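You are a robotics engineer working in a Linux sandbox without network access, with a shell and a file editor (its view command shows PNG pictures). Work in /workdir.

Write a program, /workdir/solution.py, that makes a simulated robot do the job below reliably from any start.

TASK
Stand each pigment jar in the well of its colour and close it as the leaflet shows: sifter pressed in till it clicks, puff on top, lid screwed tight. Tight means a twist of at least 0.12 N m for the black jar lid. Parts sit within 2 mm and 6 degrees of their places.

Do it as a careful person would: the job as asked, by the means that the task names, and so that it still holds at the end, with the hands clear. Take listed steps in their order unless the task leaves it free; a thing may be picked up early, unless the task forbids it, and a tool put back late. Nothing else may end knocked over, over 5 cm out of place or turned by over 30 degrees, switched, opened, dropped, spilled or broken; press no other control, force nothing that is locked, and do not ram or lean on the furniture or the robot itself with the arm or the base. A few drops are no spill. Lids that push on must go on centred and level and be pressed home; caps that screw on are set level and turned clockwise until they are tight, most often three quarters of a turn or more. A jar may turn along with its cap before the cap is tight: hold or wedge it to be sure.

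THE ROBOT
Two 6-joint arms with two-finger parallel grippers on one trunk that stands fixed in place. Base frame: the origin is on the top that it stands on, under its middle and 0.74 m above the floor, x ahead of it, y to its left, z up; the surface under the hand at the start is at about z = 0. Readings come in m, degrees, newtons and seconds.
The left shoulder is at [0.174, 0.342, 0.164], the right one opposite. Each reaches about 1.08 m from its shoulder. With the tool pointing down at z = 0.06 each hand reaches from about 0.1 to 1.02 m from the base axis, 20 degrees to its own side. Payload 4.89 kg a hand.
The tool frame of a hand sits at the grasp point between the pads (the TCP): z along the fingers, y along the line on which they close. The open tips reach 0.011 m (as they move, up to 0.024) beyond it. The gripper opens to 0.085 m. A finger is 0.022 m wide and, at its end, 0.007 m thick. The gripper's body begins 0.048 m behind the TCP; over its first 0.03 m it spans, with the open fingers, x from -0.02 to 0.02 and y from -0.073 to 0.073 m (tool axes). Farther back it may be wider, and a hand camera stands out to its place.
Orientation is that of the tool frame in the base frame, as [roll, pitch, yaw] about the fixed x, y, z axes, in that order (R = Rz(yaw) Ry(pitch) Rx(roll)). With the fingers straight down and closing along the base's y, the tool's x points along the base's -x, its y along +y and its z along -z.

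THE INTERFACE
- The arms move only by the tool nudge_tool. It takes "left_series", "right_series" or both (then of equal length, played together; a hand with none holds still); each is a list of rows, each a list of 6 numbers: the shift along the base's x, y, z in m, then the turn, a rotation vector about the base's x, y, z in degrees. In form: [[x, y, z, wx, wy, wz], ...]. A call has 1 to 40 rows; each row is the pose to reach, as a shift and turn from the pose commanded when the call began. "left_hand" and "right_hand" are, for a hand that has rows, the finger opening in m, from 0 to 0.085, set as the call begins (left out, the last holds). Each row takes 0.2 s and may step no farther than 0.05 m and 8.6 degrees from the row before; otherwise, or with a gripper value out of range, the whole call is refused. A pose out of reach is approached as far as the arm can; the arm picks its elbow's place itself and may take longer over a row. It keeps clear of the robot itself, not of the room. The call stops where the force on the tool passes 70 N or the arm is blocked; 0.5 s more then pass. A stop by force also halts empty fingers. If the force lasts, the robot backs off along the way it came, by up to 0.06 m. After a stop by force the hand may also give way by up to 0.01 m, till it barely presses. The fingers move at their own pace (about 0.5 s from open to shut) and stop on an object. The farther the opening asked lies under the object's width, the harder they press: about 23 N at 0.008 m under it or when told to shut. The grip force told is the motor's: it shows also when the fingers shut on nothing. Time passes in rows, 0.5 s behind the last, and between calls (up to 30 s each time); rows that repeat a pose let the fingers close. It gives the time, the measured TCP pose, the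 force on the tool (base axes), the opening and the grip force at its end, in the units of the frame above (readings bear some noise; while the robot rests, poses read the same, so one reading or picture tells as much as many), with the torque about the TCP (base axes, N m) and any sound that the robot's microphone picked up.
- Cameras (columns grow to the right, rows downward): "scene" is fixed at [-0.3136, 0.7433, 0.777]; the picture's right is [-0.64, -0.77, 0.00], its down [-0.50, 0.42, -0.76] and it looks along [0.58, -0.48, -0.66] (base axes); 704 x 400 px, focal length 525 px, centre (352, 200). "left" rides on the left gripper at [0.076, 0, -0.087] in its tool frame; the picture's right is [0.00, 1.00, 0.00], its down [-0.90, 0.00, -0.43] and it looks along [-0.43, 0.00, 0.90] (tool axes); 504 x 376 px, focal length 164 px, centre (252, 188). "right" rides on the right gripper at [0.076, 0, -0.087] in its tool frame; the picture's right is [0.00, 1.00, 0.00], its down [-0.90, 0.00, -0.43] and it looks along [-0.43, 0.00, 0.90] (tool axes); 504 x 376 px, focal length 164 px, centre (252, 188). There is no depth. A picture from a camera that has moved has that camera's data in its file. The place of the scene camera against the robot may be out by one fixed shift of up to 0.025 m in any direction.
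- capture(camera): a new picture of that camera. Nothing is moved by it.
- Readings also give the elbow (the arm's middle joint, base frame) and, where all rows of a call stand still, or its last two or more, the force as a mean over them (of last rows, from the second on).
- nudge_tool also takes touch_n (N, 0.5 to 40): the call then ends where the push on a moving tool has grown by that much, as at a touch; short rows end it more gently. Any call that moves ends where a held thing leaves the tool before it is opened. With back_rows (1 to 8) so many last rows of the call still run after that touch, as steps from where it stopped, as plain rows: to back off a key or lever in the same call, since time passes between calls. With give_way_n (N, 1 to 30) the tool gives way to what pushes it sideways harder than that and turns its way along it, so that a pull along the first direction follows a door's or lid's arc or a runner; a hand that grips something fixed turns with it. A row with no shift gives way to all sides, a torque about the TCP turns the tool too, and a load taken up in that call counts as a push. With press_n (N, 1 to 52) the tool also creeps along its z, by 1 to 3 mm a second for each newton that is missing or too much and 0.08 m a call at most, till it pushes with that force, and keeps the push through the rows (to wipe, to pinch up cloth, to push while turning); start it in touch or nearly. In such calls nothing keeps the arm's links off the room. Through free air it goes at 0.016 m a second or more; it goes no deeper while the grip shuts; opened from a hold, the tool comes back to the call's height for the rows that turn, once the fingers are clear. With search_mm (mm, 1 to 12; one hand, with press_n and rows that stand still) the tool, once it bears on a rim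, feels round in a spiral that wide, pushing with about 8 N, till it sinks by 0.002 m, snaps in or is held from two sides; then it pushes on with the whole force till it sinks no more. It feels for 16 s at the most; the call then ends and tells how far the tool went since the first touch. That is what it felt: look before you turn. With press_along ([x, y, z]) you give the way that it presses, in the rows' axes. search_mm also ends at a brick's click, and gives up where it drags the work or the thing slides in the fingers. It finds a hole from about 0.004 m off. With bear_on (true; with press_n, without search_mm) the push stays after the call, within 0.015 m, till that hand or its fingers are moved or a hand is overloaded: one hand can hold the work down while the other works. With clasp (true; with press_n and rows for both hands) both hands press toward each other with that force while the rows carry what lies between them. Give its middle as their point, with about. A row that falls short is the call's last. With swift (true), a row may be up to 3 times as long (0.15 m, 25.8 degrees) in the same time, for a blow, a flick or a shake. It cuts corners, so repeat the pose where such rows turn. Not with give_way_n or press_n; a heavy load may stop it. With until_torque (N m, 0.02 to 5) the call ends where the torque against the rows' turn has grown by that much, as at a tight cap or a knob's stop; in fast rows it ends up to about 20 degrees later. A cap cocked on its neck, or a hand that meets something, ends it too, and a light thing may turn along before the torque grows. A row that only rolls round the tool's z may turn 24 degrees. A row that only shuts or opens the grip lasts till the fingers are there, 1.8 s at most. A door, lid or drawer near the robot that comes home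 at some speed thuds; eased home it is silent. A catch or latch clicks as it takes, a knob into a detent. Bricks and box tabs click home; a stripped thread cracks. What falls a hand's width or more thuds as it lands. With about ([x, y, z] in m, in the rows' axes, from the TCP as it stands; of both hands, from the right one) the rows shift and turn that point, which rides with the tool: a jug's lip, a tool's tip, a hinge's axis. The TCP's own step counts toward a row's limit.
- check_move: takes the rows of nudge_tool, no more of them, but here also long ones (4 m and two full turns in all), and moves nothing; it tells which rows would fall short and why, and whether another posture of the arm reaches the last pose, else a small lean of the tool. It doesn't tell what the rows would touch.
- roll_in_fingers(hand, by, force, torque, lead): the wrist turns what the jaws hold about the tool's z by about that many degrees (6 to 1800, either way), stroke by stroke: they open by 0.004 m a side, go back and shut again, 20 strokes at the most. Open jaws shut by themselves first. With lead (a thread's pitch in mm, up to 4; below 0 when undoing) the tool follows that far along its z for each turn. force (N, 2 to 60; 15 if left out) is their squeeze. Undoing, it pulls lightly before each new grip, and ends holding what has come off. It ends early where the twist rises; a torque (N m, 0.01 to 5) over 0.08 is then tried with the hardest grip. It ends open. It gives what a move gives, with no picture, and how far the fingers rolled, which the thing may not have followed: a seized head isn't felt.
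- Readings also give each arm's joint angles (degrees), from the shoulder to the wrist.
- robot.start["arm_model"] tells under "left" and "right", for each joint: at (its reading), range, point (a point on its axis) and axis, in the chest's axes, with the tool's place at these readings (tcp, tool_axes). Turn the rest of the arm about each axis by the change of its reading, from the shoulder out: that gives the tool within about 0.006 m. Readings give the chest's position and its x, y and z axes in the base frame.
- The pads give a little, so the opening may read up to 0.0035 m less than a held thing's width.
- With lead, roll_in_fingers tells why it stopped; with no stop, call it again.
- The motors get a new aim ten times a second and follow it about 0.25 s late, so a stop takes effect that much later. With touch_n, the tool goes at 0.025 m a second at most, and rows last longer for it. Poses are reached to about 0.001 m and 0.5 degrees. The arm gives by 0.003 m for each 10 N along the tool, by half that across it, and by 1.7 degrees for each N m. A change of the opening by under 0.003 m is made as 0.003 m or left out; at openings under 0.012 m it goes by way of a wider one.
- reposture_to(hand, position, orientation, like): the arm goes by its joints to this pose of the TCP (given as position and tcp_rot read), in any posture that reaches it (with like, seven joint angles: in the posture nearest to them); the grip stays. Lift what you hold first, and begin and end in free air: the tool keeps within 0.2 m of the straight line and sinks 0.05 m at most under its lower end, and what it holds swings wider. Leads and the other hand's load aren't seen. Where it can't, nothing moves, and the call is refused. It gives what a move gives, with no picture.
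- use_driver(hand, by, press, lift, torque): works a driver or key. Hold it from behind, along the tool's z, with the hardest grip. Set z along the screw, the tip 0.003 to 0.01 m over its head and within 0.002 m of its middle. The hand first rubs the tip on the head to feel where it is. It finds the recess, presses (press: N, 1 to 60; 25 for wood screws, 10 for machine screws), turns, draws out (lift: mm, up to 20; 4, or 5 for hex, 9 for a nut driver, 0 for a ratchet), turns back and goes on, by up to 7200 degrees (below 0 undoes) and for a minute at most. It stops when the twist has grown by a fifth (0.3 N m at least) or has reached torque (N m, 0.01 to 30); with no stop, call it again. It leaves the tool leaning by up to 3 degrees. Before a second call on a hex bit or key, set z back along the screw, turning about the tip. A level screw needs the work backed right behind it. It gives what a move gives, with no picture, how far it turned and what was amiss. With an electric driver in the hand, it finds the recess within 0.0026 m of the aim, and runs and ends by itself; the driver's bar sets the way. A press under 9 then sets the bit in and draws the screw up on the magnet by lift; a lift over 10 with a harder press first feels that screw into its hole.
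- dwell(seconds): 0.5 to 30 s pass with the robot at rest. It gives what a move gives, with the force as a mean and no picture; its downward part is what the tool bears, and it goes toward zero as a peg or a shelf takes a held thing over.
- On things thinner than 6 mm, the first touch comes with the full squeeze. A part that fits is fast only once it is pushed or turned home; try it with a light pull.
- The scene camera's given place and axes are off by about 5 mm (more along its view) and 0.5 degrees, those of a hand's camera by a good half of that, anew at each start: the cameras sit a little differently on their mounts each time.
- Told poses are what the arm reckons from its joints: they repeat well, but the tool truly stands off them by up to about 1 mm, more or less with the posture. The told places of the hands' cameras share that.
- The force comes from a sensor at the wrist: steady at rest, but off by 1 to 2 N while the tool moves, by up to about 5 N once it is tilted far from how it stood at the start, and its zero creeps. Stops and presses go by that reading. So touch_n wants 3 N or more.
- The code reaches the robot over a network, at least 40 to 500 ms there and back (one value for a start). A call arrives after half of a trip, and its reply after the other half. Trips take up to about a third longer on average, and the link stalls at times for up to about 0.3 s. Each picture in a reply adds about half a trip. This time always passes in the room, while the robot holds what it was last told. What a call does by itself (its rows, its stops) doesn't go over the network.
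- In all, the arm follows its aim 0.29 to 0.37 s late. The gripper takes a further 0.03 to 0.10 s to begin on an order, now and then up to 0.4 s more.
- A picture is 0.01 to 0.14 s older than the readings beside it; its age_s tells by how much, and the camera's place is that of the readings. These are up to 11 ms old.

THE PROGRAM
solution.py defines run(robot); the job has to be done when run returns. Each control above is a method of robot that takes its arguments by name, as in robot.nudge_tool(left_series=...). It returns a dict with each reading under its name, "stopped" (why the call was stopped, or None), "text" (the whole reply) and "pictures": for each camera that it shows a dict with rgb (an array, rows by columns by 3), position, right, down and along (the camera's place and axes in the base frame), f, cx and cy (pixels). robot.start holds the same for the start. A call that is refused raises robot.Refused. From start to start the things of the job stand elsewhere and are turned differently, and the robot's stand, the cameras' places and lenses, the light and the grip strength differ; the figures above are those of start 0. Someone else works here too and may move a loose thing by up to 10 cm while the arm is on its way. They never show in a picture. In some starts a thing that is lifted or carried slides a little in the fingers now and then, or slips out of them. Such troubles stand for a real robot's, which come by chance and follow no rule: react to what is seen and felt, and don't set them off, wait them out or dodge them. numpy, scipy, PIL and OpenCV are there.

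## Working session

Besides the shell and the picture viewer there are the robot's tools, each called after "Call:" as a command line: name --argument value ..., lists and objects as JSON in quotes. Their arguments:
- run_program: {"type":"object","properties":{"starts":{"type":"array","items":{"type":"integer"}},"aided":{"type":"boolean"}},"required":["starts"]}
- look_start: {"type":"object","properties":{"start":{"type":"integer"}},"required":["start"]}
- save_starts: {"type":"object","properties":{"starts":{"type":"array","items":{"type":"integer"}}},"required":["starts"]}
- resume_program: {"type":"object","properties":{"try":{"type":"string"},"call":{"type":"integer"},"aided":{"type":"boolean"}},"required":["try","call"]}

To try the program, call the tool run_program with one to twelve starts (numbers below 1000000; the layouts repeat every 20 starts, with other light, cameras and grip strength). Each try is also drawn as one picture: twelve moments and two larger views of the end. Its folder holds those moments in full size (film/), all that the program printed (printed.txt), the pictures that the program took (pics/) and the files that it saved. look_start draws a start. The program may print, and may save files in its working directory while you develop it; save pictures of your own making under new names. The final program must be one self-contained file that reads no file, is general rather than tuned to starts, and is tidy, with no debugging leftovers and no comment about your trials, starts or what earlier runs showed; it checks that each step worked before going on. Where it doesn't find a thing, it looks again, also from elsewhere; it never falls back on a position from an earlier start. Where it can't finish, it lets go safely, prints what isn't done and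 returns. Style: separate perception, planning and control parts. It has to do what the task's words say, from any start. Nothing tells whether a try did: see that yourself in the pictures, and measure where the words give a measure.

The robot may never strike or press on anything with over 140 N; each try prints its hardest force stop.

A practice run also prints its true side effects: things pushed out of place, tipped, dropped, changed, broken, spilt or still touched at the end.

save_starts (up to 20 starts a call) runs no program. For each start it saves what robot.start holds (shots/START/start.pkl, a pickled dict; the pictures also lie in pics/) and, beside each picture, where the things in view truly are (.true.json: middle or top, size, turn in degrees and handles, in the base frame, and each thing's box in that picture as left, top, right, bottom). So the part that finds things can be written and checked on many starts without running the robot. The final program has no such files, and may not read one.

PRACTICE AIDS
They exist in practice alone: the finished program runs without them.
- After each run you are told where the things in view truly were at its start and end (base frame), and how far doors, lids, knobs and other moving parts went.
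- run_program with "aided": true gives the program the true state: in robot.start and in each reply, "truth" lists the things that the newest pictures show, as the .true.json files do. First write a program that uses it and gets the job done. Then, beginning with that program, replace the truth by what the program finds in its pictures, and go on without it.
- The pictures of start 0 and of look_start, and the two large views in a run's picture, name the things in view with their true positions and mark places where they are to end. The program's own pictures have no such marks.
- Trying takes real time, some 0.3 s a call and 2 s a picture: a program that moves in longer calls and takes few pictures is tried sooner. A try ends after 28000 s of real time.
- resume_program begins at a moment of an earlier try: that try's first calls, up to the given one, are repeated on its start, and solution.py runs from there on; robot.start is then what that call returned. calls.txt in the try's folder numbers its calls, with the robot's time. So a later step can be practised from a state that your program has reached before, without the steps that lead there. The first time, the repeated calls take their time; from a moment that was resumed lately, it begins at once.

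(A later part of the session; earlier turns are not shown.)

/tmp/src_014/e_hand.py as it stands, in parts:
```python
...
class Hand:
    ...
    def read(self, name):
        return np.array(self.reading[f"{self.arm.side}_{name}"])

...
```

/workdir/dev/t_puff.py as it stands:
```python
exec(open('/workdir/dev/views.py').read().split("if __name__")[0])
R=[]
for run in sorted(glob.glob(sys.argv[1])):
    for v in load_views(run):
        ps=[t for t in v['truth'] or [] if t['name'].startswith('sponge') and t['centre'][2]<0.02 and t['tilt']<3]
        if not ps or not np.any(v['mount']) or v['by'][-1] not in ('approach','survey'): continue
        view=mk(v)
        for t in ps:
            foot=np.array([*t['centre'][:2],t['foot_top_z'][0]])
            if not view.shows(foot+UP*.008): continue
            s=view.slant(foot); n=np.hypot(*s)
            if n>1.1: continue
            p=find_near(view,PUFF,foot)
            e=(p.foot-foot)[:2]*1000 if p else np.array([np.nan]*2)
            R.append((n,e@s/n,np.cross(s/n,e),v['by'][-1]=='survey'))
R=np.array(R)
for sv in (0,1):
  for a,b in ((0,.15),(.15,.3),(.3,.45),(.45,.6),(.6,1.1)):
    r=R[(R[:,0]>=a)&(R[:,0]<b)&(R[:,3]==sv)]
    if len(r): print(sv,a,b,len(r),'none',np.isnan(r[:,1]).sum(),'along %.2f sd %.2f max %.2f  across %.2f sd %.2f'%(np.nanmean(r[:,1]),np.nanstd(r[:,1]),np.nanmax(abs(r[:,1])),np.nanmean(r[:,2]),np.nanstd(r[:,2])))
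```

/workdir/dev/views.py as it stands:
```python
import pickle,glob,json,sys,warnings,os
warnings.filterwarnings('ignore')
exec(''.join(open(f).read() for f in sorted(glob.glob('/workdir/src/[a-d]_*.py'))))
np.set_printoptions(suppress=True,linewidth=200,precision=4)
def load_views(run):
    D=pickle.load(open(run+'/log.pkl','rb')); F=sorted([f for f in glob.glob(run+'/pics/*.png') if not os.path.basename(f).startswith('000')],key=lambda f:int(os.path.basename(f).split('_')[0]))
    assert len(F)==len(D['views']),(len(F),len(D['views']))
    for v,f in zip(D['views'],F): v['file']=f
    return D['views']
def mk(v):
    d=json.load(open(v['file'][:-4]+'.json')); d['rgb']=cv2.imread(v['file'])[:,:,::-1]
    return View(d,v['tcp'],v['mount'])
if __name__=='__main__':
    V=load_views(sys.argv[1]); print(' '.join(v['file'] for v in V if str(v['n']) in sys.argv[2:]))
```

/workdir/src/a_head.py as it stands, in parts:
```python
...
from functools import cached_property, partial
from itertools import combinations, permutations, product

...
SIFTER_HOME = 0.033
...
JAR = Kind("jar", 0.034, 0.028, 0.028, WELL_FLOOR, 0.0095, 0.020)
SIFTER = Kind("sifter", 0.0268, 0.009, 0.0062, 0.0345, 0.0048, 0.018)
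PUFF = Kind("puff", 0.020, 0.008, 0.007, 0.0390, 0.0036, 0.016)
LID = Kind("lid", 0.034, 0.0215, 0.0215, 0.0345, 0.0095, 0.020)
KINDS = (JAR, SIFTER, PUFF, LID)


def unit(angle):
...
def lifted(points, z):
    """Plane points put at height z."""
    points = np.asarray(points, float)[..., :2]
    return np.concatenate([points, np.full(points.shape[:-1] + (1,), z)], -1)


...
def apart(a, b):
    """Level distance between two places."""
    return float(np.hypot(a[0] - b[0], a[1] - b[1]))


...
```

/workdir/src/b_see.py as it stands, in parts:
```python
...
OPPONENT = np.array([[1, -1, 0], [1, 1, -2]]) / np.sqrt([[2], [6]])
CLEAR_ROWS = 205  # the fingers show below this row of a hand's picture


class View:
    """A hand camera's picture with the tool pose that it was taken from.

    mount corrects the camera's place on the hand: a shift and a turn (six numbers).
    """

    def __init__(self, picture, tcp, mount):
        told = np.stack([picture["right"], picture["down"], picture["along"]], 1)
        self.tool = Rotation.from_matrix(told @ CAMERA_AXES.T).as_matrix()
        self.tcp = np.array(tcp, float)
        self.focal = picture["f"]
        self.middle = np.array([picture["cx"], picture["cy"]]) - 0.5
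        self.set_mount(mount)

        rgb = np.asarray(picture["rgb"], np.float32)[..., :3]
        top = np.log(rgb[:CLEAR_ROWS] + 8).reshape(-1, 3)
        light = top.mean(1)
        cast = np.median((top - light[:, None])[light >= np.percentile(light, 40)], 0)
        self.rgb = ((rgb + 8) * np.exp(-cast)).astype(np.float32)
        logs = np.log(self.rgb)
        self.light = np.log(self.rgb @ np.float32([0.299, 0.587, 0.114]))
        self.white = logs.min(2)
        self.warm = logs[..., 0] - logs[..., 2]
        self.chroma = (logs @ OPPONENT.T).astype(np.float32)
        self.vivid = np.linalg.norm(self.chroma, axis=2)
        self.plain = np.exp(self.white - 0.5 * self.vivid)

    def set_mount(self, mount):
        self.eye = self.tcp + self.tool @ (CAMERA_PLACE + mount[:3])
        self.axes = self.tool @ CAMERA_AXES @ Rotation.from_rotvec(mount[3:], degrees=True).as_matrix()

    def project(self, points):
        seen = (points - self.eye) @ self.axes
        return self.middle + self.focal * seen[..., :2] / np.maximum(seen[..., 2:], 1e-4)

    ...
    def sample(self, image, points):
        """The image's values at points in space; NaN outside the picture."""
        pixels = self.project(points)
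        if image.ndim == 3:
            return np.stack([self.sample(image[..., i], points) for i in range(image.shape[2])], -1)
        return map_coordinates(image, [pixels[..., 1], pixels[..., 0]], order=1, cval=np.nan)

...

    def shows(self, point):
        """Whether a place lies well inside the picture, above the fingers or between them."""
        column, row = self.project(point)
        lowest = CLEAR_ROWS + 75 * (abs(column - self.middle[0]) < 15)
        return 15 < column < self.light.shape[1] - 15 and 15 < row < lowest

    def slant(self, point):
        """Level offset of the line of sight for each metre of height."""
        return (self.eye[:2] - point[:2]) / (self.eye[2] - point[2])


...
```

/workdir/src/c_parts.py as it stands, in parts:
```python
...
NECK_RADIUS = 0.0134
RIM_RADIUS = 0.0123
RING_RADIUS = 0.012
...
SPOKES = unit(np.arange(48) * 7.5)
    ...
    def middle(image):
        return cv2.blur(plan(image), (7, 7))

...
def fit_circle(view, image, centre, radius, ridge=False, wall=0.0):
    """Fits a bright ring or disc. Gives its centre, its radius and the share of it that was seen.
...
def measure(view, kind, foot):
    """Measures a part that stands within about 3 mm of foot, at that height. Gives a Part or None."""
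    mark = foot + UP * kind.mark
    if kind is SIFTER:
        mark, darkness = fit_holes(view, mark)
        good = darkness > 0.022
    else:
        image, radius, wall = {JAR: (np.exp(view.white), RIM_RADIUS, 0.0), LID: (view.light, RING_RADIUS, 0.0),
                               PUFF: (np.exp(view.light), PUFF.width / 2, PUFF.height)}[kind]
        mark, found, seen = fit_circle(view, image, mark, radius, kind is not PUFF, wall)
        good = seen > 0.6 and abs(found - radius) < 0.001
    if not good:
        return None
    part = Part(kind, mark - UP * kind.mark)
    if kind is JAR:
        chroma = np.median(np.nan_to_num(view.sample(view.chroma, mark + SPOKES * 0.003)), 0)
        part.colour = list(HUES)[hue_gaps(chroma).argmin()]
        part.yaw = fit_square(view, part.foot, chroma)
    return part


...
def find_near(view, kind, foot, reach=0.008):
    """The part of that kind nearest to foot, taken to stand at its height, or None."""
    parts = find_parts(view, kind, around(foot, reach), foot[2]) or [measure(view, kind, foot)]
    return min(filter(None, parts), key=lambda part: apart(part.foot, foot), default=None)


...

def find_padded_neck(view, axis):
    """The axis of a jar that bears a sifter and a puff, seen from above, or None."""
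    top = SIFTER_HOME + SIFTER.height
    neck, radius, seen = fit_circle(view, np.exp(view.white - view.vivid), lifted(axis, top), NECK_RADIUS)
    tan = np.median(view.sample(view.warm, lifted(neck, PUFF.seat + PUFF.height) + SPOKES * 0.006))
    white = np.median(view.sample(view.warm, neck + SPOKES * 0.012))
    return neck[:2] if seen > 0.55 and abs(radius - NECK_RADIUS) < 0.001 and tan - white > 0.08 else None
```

```bash
cd /workdir && python - <<'EOF'
def sub(f,old,new,cnt=1):
    s=open(f).read(); assert old in s,(f,old[:60]); open(f,'w').write(s.replace(old,new,cnt))
def between(f,a,b,new):
    s=open(f).read(); i=s.index(a); j=s.index(b,i); open(f,'w').write(s[:i]+new+s[j:])
A,B,C,D,E,F=['src/%s.py'%n for n in 'a_head b_see c_parts d_plan e_hand f_job'.split()]

sub(A,"from itertools import combinations, permutations, product","from itertools import product")
sub(A,"KINDS = (JAR, SIFTER, PUFF, LID)\n","KINDS = (JAR, SIFTER, PUFF, LID)\nFINGER_ROOM = 0.009   # how much wider than a part the fingers open round it\n")

sub(B,'''    """A hand camera's picture with the tool pose that it was taken from.
''','''    """A hand camera's picture with the tool's place and opening when it was taken.
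''')
sub(B,"def __init__(self, picture, tcp, mount):","def __init__(self, picture, tcp, opening, mount):")
sub(B,'''        self.set_mount(mount)

''','''        self.finger_aside = self.focal * opening / 2 / FINGER_DEPTH
        self.set_mount(mount)

''')
sub(B,"CLEAR_ROWS = 205  # the fingers show below this row of a hand's picture\n","CLEAR_ROWS = 205       # the fingers show below this row of a hand's picture\nFINGER_DEPTH = 0.118   # how far their ends lie in front of the camera\n")
between(B,"    def shows(self, point):","    def slant(",'''    def shows(self, point):
        """Whether a place lies well inside the picture: above the fingers, between them or beside them."""
        column, row = self.project(point)
        aside = abs(column - self.middle[0]) - self.finger_aside
        lowest = CLEAR_ROWS + (70 if aside < -12 else max(0.0, 0.5 * (aside - 35)))
        return 15 < column < self.light.shape[1] - 15 and 15 < row < lowest

''')

between(C,"def find_padded_neck","\n\n# ====" if "\n\n# ====" in open(C).read() else "else None\n",'''def find_padded_neck(view, axis):
    """The axis of a jar that bears a sifter with a puff in its middle, seen from above, or None."""
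    top = lifted(axis, SIFTER_HOME + SIFTER.height)
    neck, neck_radius, neck_seen = fit_circle(view, np.exp(view.white - view.vivid), top, NECK_RADIUS)
    if neck_seen < 0.5 or abs(neck_radius - NECK_RADIUS) > 0.001:
        return None
    puff, radius, seen = fit_circle(view, view.warm, lifted(neck, PUFF.seat + PUFF.mark), PUFF.width / 2, wall=0.004)
    tan, white = (np.median(view.sample(view.warm, ring)) for ring in (puff + SPOKES * 0.006, neck + SPOKES * 0.012))
    global DBG; DBG = (neck_seen, neck_radius, seen, radius, apart(puff, neck), tan - white)
    return neck[:2] if tan - white > 0.08 and apart(puff, neck) < 0.0018 ''')
EOF
tail -15 src/c_parts.py; sed -i "s/return View(d,v\['tcp'\],v\['mount'\])/return View(d,v['tcp'],v['width'],v['mount'])/" dev/views.py; cat > /tmp/d.py <<'EOF'
exec(open('/workdir/dev/views.py').read().split("if __name__")[0])
R=[];N=[]
for run in sorted(glob.glob('runs/014_start*')):
    V=load_views(run)
    for v in V:
        if v['by'][-1]!='inspect' or not v['truth']: continue
        view=mk(v); js=[t for t in v['truth'] if 'pigment' in t['name'] and t['foot_top_z'][0]<0.012 and t['foot_top_z'][0]>.008]
        for j in js:
            ax=np.array(j['centre'][:2]); s=np.hypot(*view.slant(lifted(ax,.04)))
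            if s>0.6 or not view.shows(lifted(ax,.04)): continue
            on=[t['name'] for t in v['truth'] if apart(t['centre'],ax)<.004 and t is not j and 'block' not in t['name'] and t['centre'][2]<.048]
            if any('lid' in n for n in on) or len(v['truth'])>=17: continue
            DBG=(np.nan,)*6; r=find_padded_neck(view,ax)
            (R if any('sponge' in n for n in on) else N).append((s,r is not None,*DBG))
R=np.array(R,float);N=np.array(N,float)
for a,b in ((0,.1),(.1,.3),(.3,.45),(.45,.6)):
    r=R[(R[:,0]>=a)&(R[:,0]<b)]; print(a,b,len(r),'ok',r[:,1].sum(),'min',np.nanmin(r[:,2:],0),'max',np.nanmax(r[:,2:],0))
print('neg',len(N),N[:,1].sum(),np.nanmax(N[:,-1]))
EOF
python /tmp/d.py
```

```text
    return a + np.append(slant_a, 1.0) * rise


def find_padded_neck(view, axis):
    """The axis of a jar that bears a sifter with a puff in its middle, seen from above, or None."""
    top = lifted(axis, SIFTER_HOME + SIFTER.height)
    neck, neck_radius, neck_seen = fit_circle(view, np.exp(view.white - view.vivid), top, NECK_RADIUS)
    if neck_seen < 0.5 or abs(neck_radius - NECK_RADIUS) > 0.001:
        return None
    puff, radius, seen = fit_circle(view, view.warm, lifted(neck, PUFF.seat + PUFF.mark), PUFF.width / 2, wall=0.004)
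    tan, white = (np.median(view.sample(view.warm, ring)) for ring in (puff + SPOKES * 0.006, neck + SPOKES * 0.012))
    global DBG; DBG = (neck_seen, neck_radius, seen, radius, apart(puff, neck), tan - white)
    return neck[:2] if tan - white > 0.08 and apart(puff, neck) < 0.0018 else None


0 0.1 124 ok 78.0 min [ 0.8542  0.0133  0.      0.0071  0.     -0.829 ] max [1.     0.0142 1.     0.0127 0.0049 0.3424]
0.1 0.3 1 ok 1.0 min [1.     0.0137 1.     0.0106 0.0001 0.2658] max [1.     0.0137 1.     0.0106 0.0001 0.2658]
0.3 0.45 191 ok 84.0 min [ 0.5     0.013   0.      0.01    0.     -0.6491] max [1.     0.0141 1.     0.014  0.0033 0.3415]
0.45 0.6 116 ok 70.0 min [ 0.5     0.0126  0.      0.01    0.     -0.4924] max [1.     0.0139 1.     0.014  0.0043 0.3765]
neg 671 93.0 2.3734426498413086
```

```bash
cd /workdir && cat >> dev/views.py <<'EOF'
EOF
python - <<'EOF'
s=open('/workdir/dev/views.py').read()
s=s.replace("if __name__",'''def labelled(pattern):
    import re
    for run in sorted(glob.glob(pattern)):
        V={v['n']:v for v in load_views(run)}
        for l in open(run+'/trace.txt'):
            m=re.search(r'recognise view(\\d+) (\\d) (\\d) -> \\[\\s*(\\S+)\\s+([-\\d.]+)',l)
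            if m: yield run,V[int(m[1])],int(m[2]),int(m[3]),np.array([float(m[4]),float(m[5])])
if __name__''')
open('/workdir/dev/views.py','w').write(s)
EOF
cat > /tmp/d.py <<'EOF'
exec(open('/workdir/dev/views.py').read().split("if __name__")[0])
R=[];N=[]
for run,v,well,stage,ax in labelled('runs/014_start*'):
    view=mk(v); DBG=(np.nan,)*6; r=find_padded_neck(view,ax+[.0007,-.0007]); s=np.hypot(*view.slant(lifted(ax,.04)))
    (R if stage==4 else N).append((s,r is not None,*DBG,stage))
R=np.array(R,float);N=np.array(N,float)
print(len(R),'ok',R[:,1].sum(),'\nmin',np.nanmin(R,0),'\nmax',np.nanmax(R,0),'\nmed',np.nanmedian(R,0))
print('neg',len(N),N[:,1].sum()); print(N[N[:,1]>0][:8])
EOF
python /tmp/d.py
```

```text
79 ok 78.0 
min [0.0038 0.     0.9375 0.0134 0.     0.0099 0.     0.2428 4.    ] 
max [0.0975 1.     1.     0.0138 1.     0.0121 0.0018 0.3462 4.    ] 
med [0.0169 1.     1.     0.0136 0.875  0.0108 0.0002 0.2886 4.    ]
neg 312 47.0
[[0.0309 1.     1.     0.0133 1.     0.0089 0.0001 2.0116 1.    ]
 [0.0246 1.     1.     0.0133 1.     0.0087 0.0004 2.0889 1.    ]
 [0.0217 1.     1.     0.0134 1.     0.0095 0.0002 0.273  1.    ]
 [0.0284 1.     1.     0.0133 1.     0.0089 0.0002 2.0021 1.    ]
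 [0.0262 1.     1.     0.0132 1.     0.0089 0.0003 2.162  1.    ]
 [0.0284 1.     1.     0.0132 1.     0.0096 0.0002 0.2795 1.    ]
 [0.0187 1.     1.     0.0132 0.9792 0.0097 0.0001 1.7755 1.    ]
 [0.0158 1.     1.     0.013  1.     0.0094 0.0001 2.0898 1.    ]]
```

```bash
cd /workdir && cat > /tmp/d.py <<'EOF'
exec(open('/workdir/dev/views.py').read().split("if __name__")[0])
D=[(mk(v),ax) for run,v,well,stage,ax in labelled('runs/014_start*') if stage==4]
for name,f in (('warm',lambda v:v.warm),('l+w',lambda v:np.exp(v.light+v.warm)),('l+2w',lambda v:np.exp(v.light+2*v.warm)),('l+clipw',lambda v:np.exp(v.light+3*v.warm.clip(0,.25)))):
  for off in (0,.002):
    R=[]
    for view,ax in D:
        p,r,seen=fit_circle(view,f(view),lifted(ax+[off,0],PUFF.seat+PUFF.mark),.01,wall=.004); R.append((apart(p,ax)*1000,r*1000,seen))
    R=np.array(R); print(name,off,'min',R.min(0),'max',R.max(0),'med',np.median(R,0))
EOF
python /tmp/d.py
```

```text
warm 0 min [0.     9.9296 0.    ] max [ 1.8074 12.4276  1.    ] med [ 0.2317 10.8328  0.875 ]
warm 0.002 min [ 0.0326 10.5395  0.5417] max [ 2.1756 12.6871  1.    ] med [ 0.2462 10.8445  0.875 ]
l+w 0 min [0.     9.3847 0.    ] max [ 2.3606 11.4676  1.    ] med [0.3615 9.5971 0.9792]
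l+w 0.002 min [0.0688 9.3774 0.4792] max [ 2.5332 11.5966  1.    ] med [0.4975 9.6853 0.9583]
l+2w 0 min [0.     9.5496 0.    ] max [ 2.2928 12.0435  1.    ] med [0.4328 9.713  0.9583]
l+2w 0.002 min [0.038  9.5469 0.5625] max [ 2.4002 11.6899  1.    ] med [0.4577 9.7521 0.9583]
l+clipw 0 min [0.0556 9.6092 0.875 ] max [ 0.9003 10.06    1.    ] med [0.4769 9.7723 0.9792]
l+clipw 0.002 min [0.0524 9.6069 0.875 ] max [ 0.8966 10.0605  1.    ] med [0.4736 9.7793 1.    ]
```

```bash
cd /workdir && python - <<'EOF'
def sub(f,old,new,cnt=1):
    s=open(f).read(); assert old in s,(f,old[:60]); open(f,'w').write(s.replace(old,new,cnt))
def between(f,a,b,new):
    s=open(f).read(); i=s.index(a); j=s.index(b,i) if b else len(s); open(f,'w').write(s[:i]+new+s[j:])
A,B,C,D,E,F=['src/%s.py'%n for n in 'a_head b_see c_parts d_plan e_hand f_job'.split()]
sub(B,"        self.plain = np.exp(self.white - 0.5 * self.vivid)\n","        self.plain = np.exp(self.white - 0.5 * self.vivid)\n        self.tan = np.exp(self.light + 3 * self.warm.clip(0, 0.25))\n")
sub(C,"PUFF: (np.exp(view.light), PUFF.width / 2, PUFF.height)}","PUFF: (view.tan, PUFF.width / 2, PUFF.height)}")
between(C,"def find_padded_neck",None,'''def find_padded_neck(view, axis):
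    """The axis of a jar that bears a sifter with a puff in its middle, seen from above, or None."""
    puff = find_near(view, PUFF, lifted(axis, PUFF.seat))
    if not puff:
        return None
    top = lifted(puff.foot, SIFTER_HOME + SIFTER.height)
    neck, radius, seen = fit_circle(view, np.exp(view.white - view.vivid), top, NECK_RADIUS)
    tan, white = (np.median(view.sample(view.warm, neck + SPOKES * ring)) for ring in (0.006, 0.012))
    found = seen > 0.5 and abs(radius - NECK_RADIUS) < 0.001 and tan - white > 0.08
    return neck[:2] if found and apart(puff.foot, neck) < 0.0018 else None


''')
EOF
cat > /tmp/d.py <<'EOF'
exec(open('/workdir/dev/views.py').read().split("if __name__")[0])
R=[]
for run,v,well,stage,ax in labelled('runs/014_start*'):
    if stage in (2,4):
        view=mk(v)
        for off in (0,.003):
            r=find_padded_neck(view,ax+[off,0]); R.append((stage,off,r is not None and apart(r,ax)<.0005))
R=np.array(R,float)
for st in (2,4):
    for off in (0,.003): r=R[(R[:,0]==st)&(R[:,1]==off)]; print(st,off,len(r),r[:,2].sum())
EOF
python /tmp/d.py; python dev/t_puff.py 'runs/014_start*'
```

```text
2 0 78 0.0
2 0.003 78 0.0
4 0 79 79.0
4 0.003 79 79.0
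0 0 0.15 27 none 0 along 0.08 sd 0.37 max 0.89  across -0.15 sd 0.50
0 0.15 0.3 18 none 0 along 0.18 sd 0.53 max 1.02  across -0.02 sd 0.54
0 0.3 0.45 61 none 1 along -0.08 sd 0.56 max 1.70  across 0.10 sd 0.56
0 0.45 0.6 56 none 1 along 0.01 sd 0.64 max 2.21  across 0.08 sd 0.51
0 0.6 1.1 41 none 2 along -0.14 sd 0.57 max 1.49  across 0.11 sd 0.55
1 0 0.15 7 none 0 along 0.31 sd 0.15 max 0.60  across -0.42 sd 0.13
1 0.15 0.3 23 none 0 along 0.34 sd 0.40 max 1.23  across -0.40 sd 0.28
1 0.3 0.45 55 none 0 along 0.45 sd 0.42 max 1.36  across -0.16 sd 0.57
1 0.45 0.6 37 none 1 along 0.46 sd 0.44 max 1.19  across -0.06 sd 0.50
1 0.6 1.1 51 none 9 along -0.27 sd 0.63 max 2.00  across -0.17 sd 0.66
```

```bash
cd /workdir && cat > dev/ed.py <<'EOF'
def sub(f,old,new,cnt=1):
    s=open(f).read(); assert old in s,(f,old[:60]); open(f,'w').write(s.replace(old,new,cnt))
def between(f,a,b,new):
    s=open(f).read(); i=s.index(a); j=s.index(b,i) if b else len(s); open(f,'w').write(s[:i]+new+s[j:])
A,B,C,D,E,F=['/workdir/src/%s.py'%n for n in 'a_head b_see c_parts d_plan e_hand f_job'.split()]
EOF
python - <<'EOF'
exec(open('/workdir/dev/ed.py').read())
between(C,"        image, radius, wall = {JAR","    if not good:",'''        images, radius, wall = {JAR: ([np.exp(view.white)], RIM_RADIUS, 0.0), LID: ([view.light], RING_RADIUS, 0.0),
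                                PUFF: ([np.exp(view.light), view.tan], PUFF.width / 2, PUFF.height)}[kind]
        fits = [fit_circle(view, image, mark, radius, kind is not PUFF, wall) for image in images]
        mark, found, seen = max(fits, key=lambda fit: fit[2] - abs(fit[1] - radius) / 0.005)
        good = seen > 0.6 and abs(found - radius) < 0.001
''')
EOF
python /tmp/d.py; python dev/t_puff.py 'runs/014_start*'
```

```text
2 0 78 0.0
2 0.003 78 0.0
4 0 79 77.0
4 0.003 79 77.0
0 0 0.15 27 none 0 along 0.10 sd 0.33 max 0.89  across -0.14 sd 0.49
0 0.15 0.3 18 none 0 along 0.21 sd 0.54 max 1.02  across -0.01 sd 0.56
0 0.3 0.45 61 none 0 along 0.10 sd 0.51 max 1.07  across 0.08 sd 0.55
0 0.45 0.6 56 none 0 along 0.13 sd 0.56 max 1.36  across 0.04 sd 0.47
0 0.6 1.1 41 none 1 along -0.12 sd 0.52 max 1.15  across 0.10 sd 0.54
1 0 0.15 7 none 0 along 0.37 sd 0.27 max 0.98  across -0.44 sd 0.09
1 0.15 0.3 23 none 0 along 0.35 sd 0.27 max 1.00  across -0.41 sd 0.26
1 0.3 0.45 55 none 0 along 0.45 sd 0.42 max 1.36  across -0.16 sd 0.55
1 0.45 0.6 37 none 1 along 0.50 sd 0.36 max 1.00  across -0.08 sd 0.48
1 0.6 1.1 51 none 4 along -0.35 sd 0.67 max 2.00  across -0.14 sd 0.60
```

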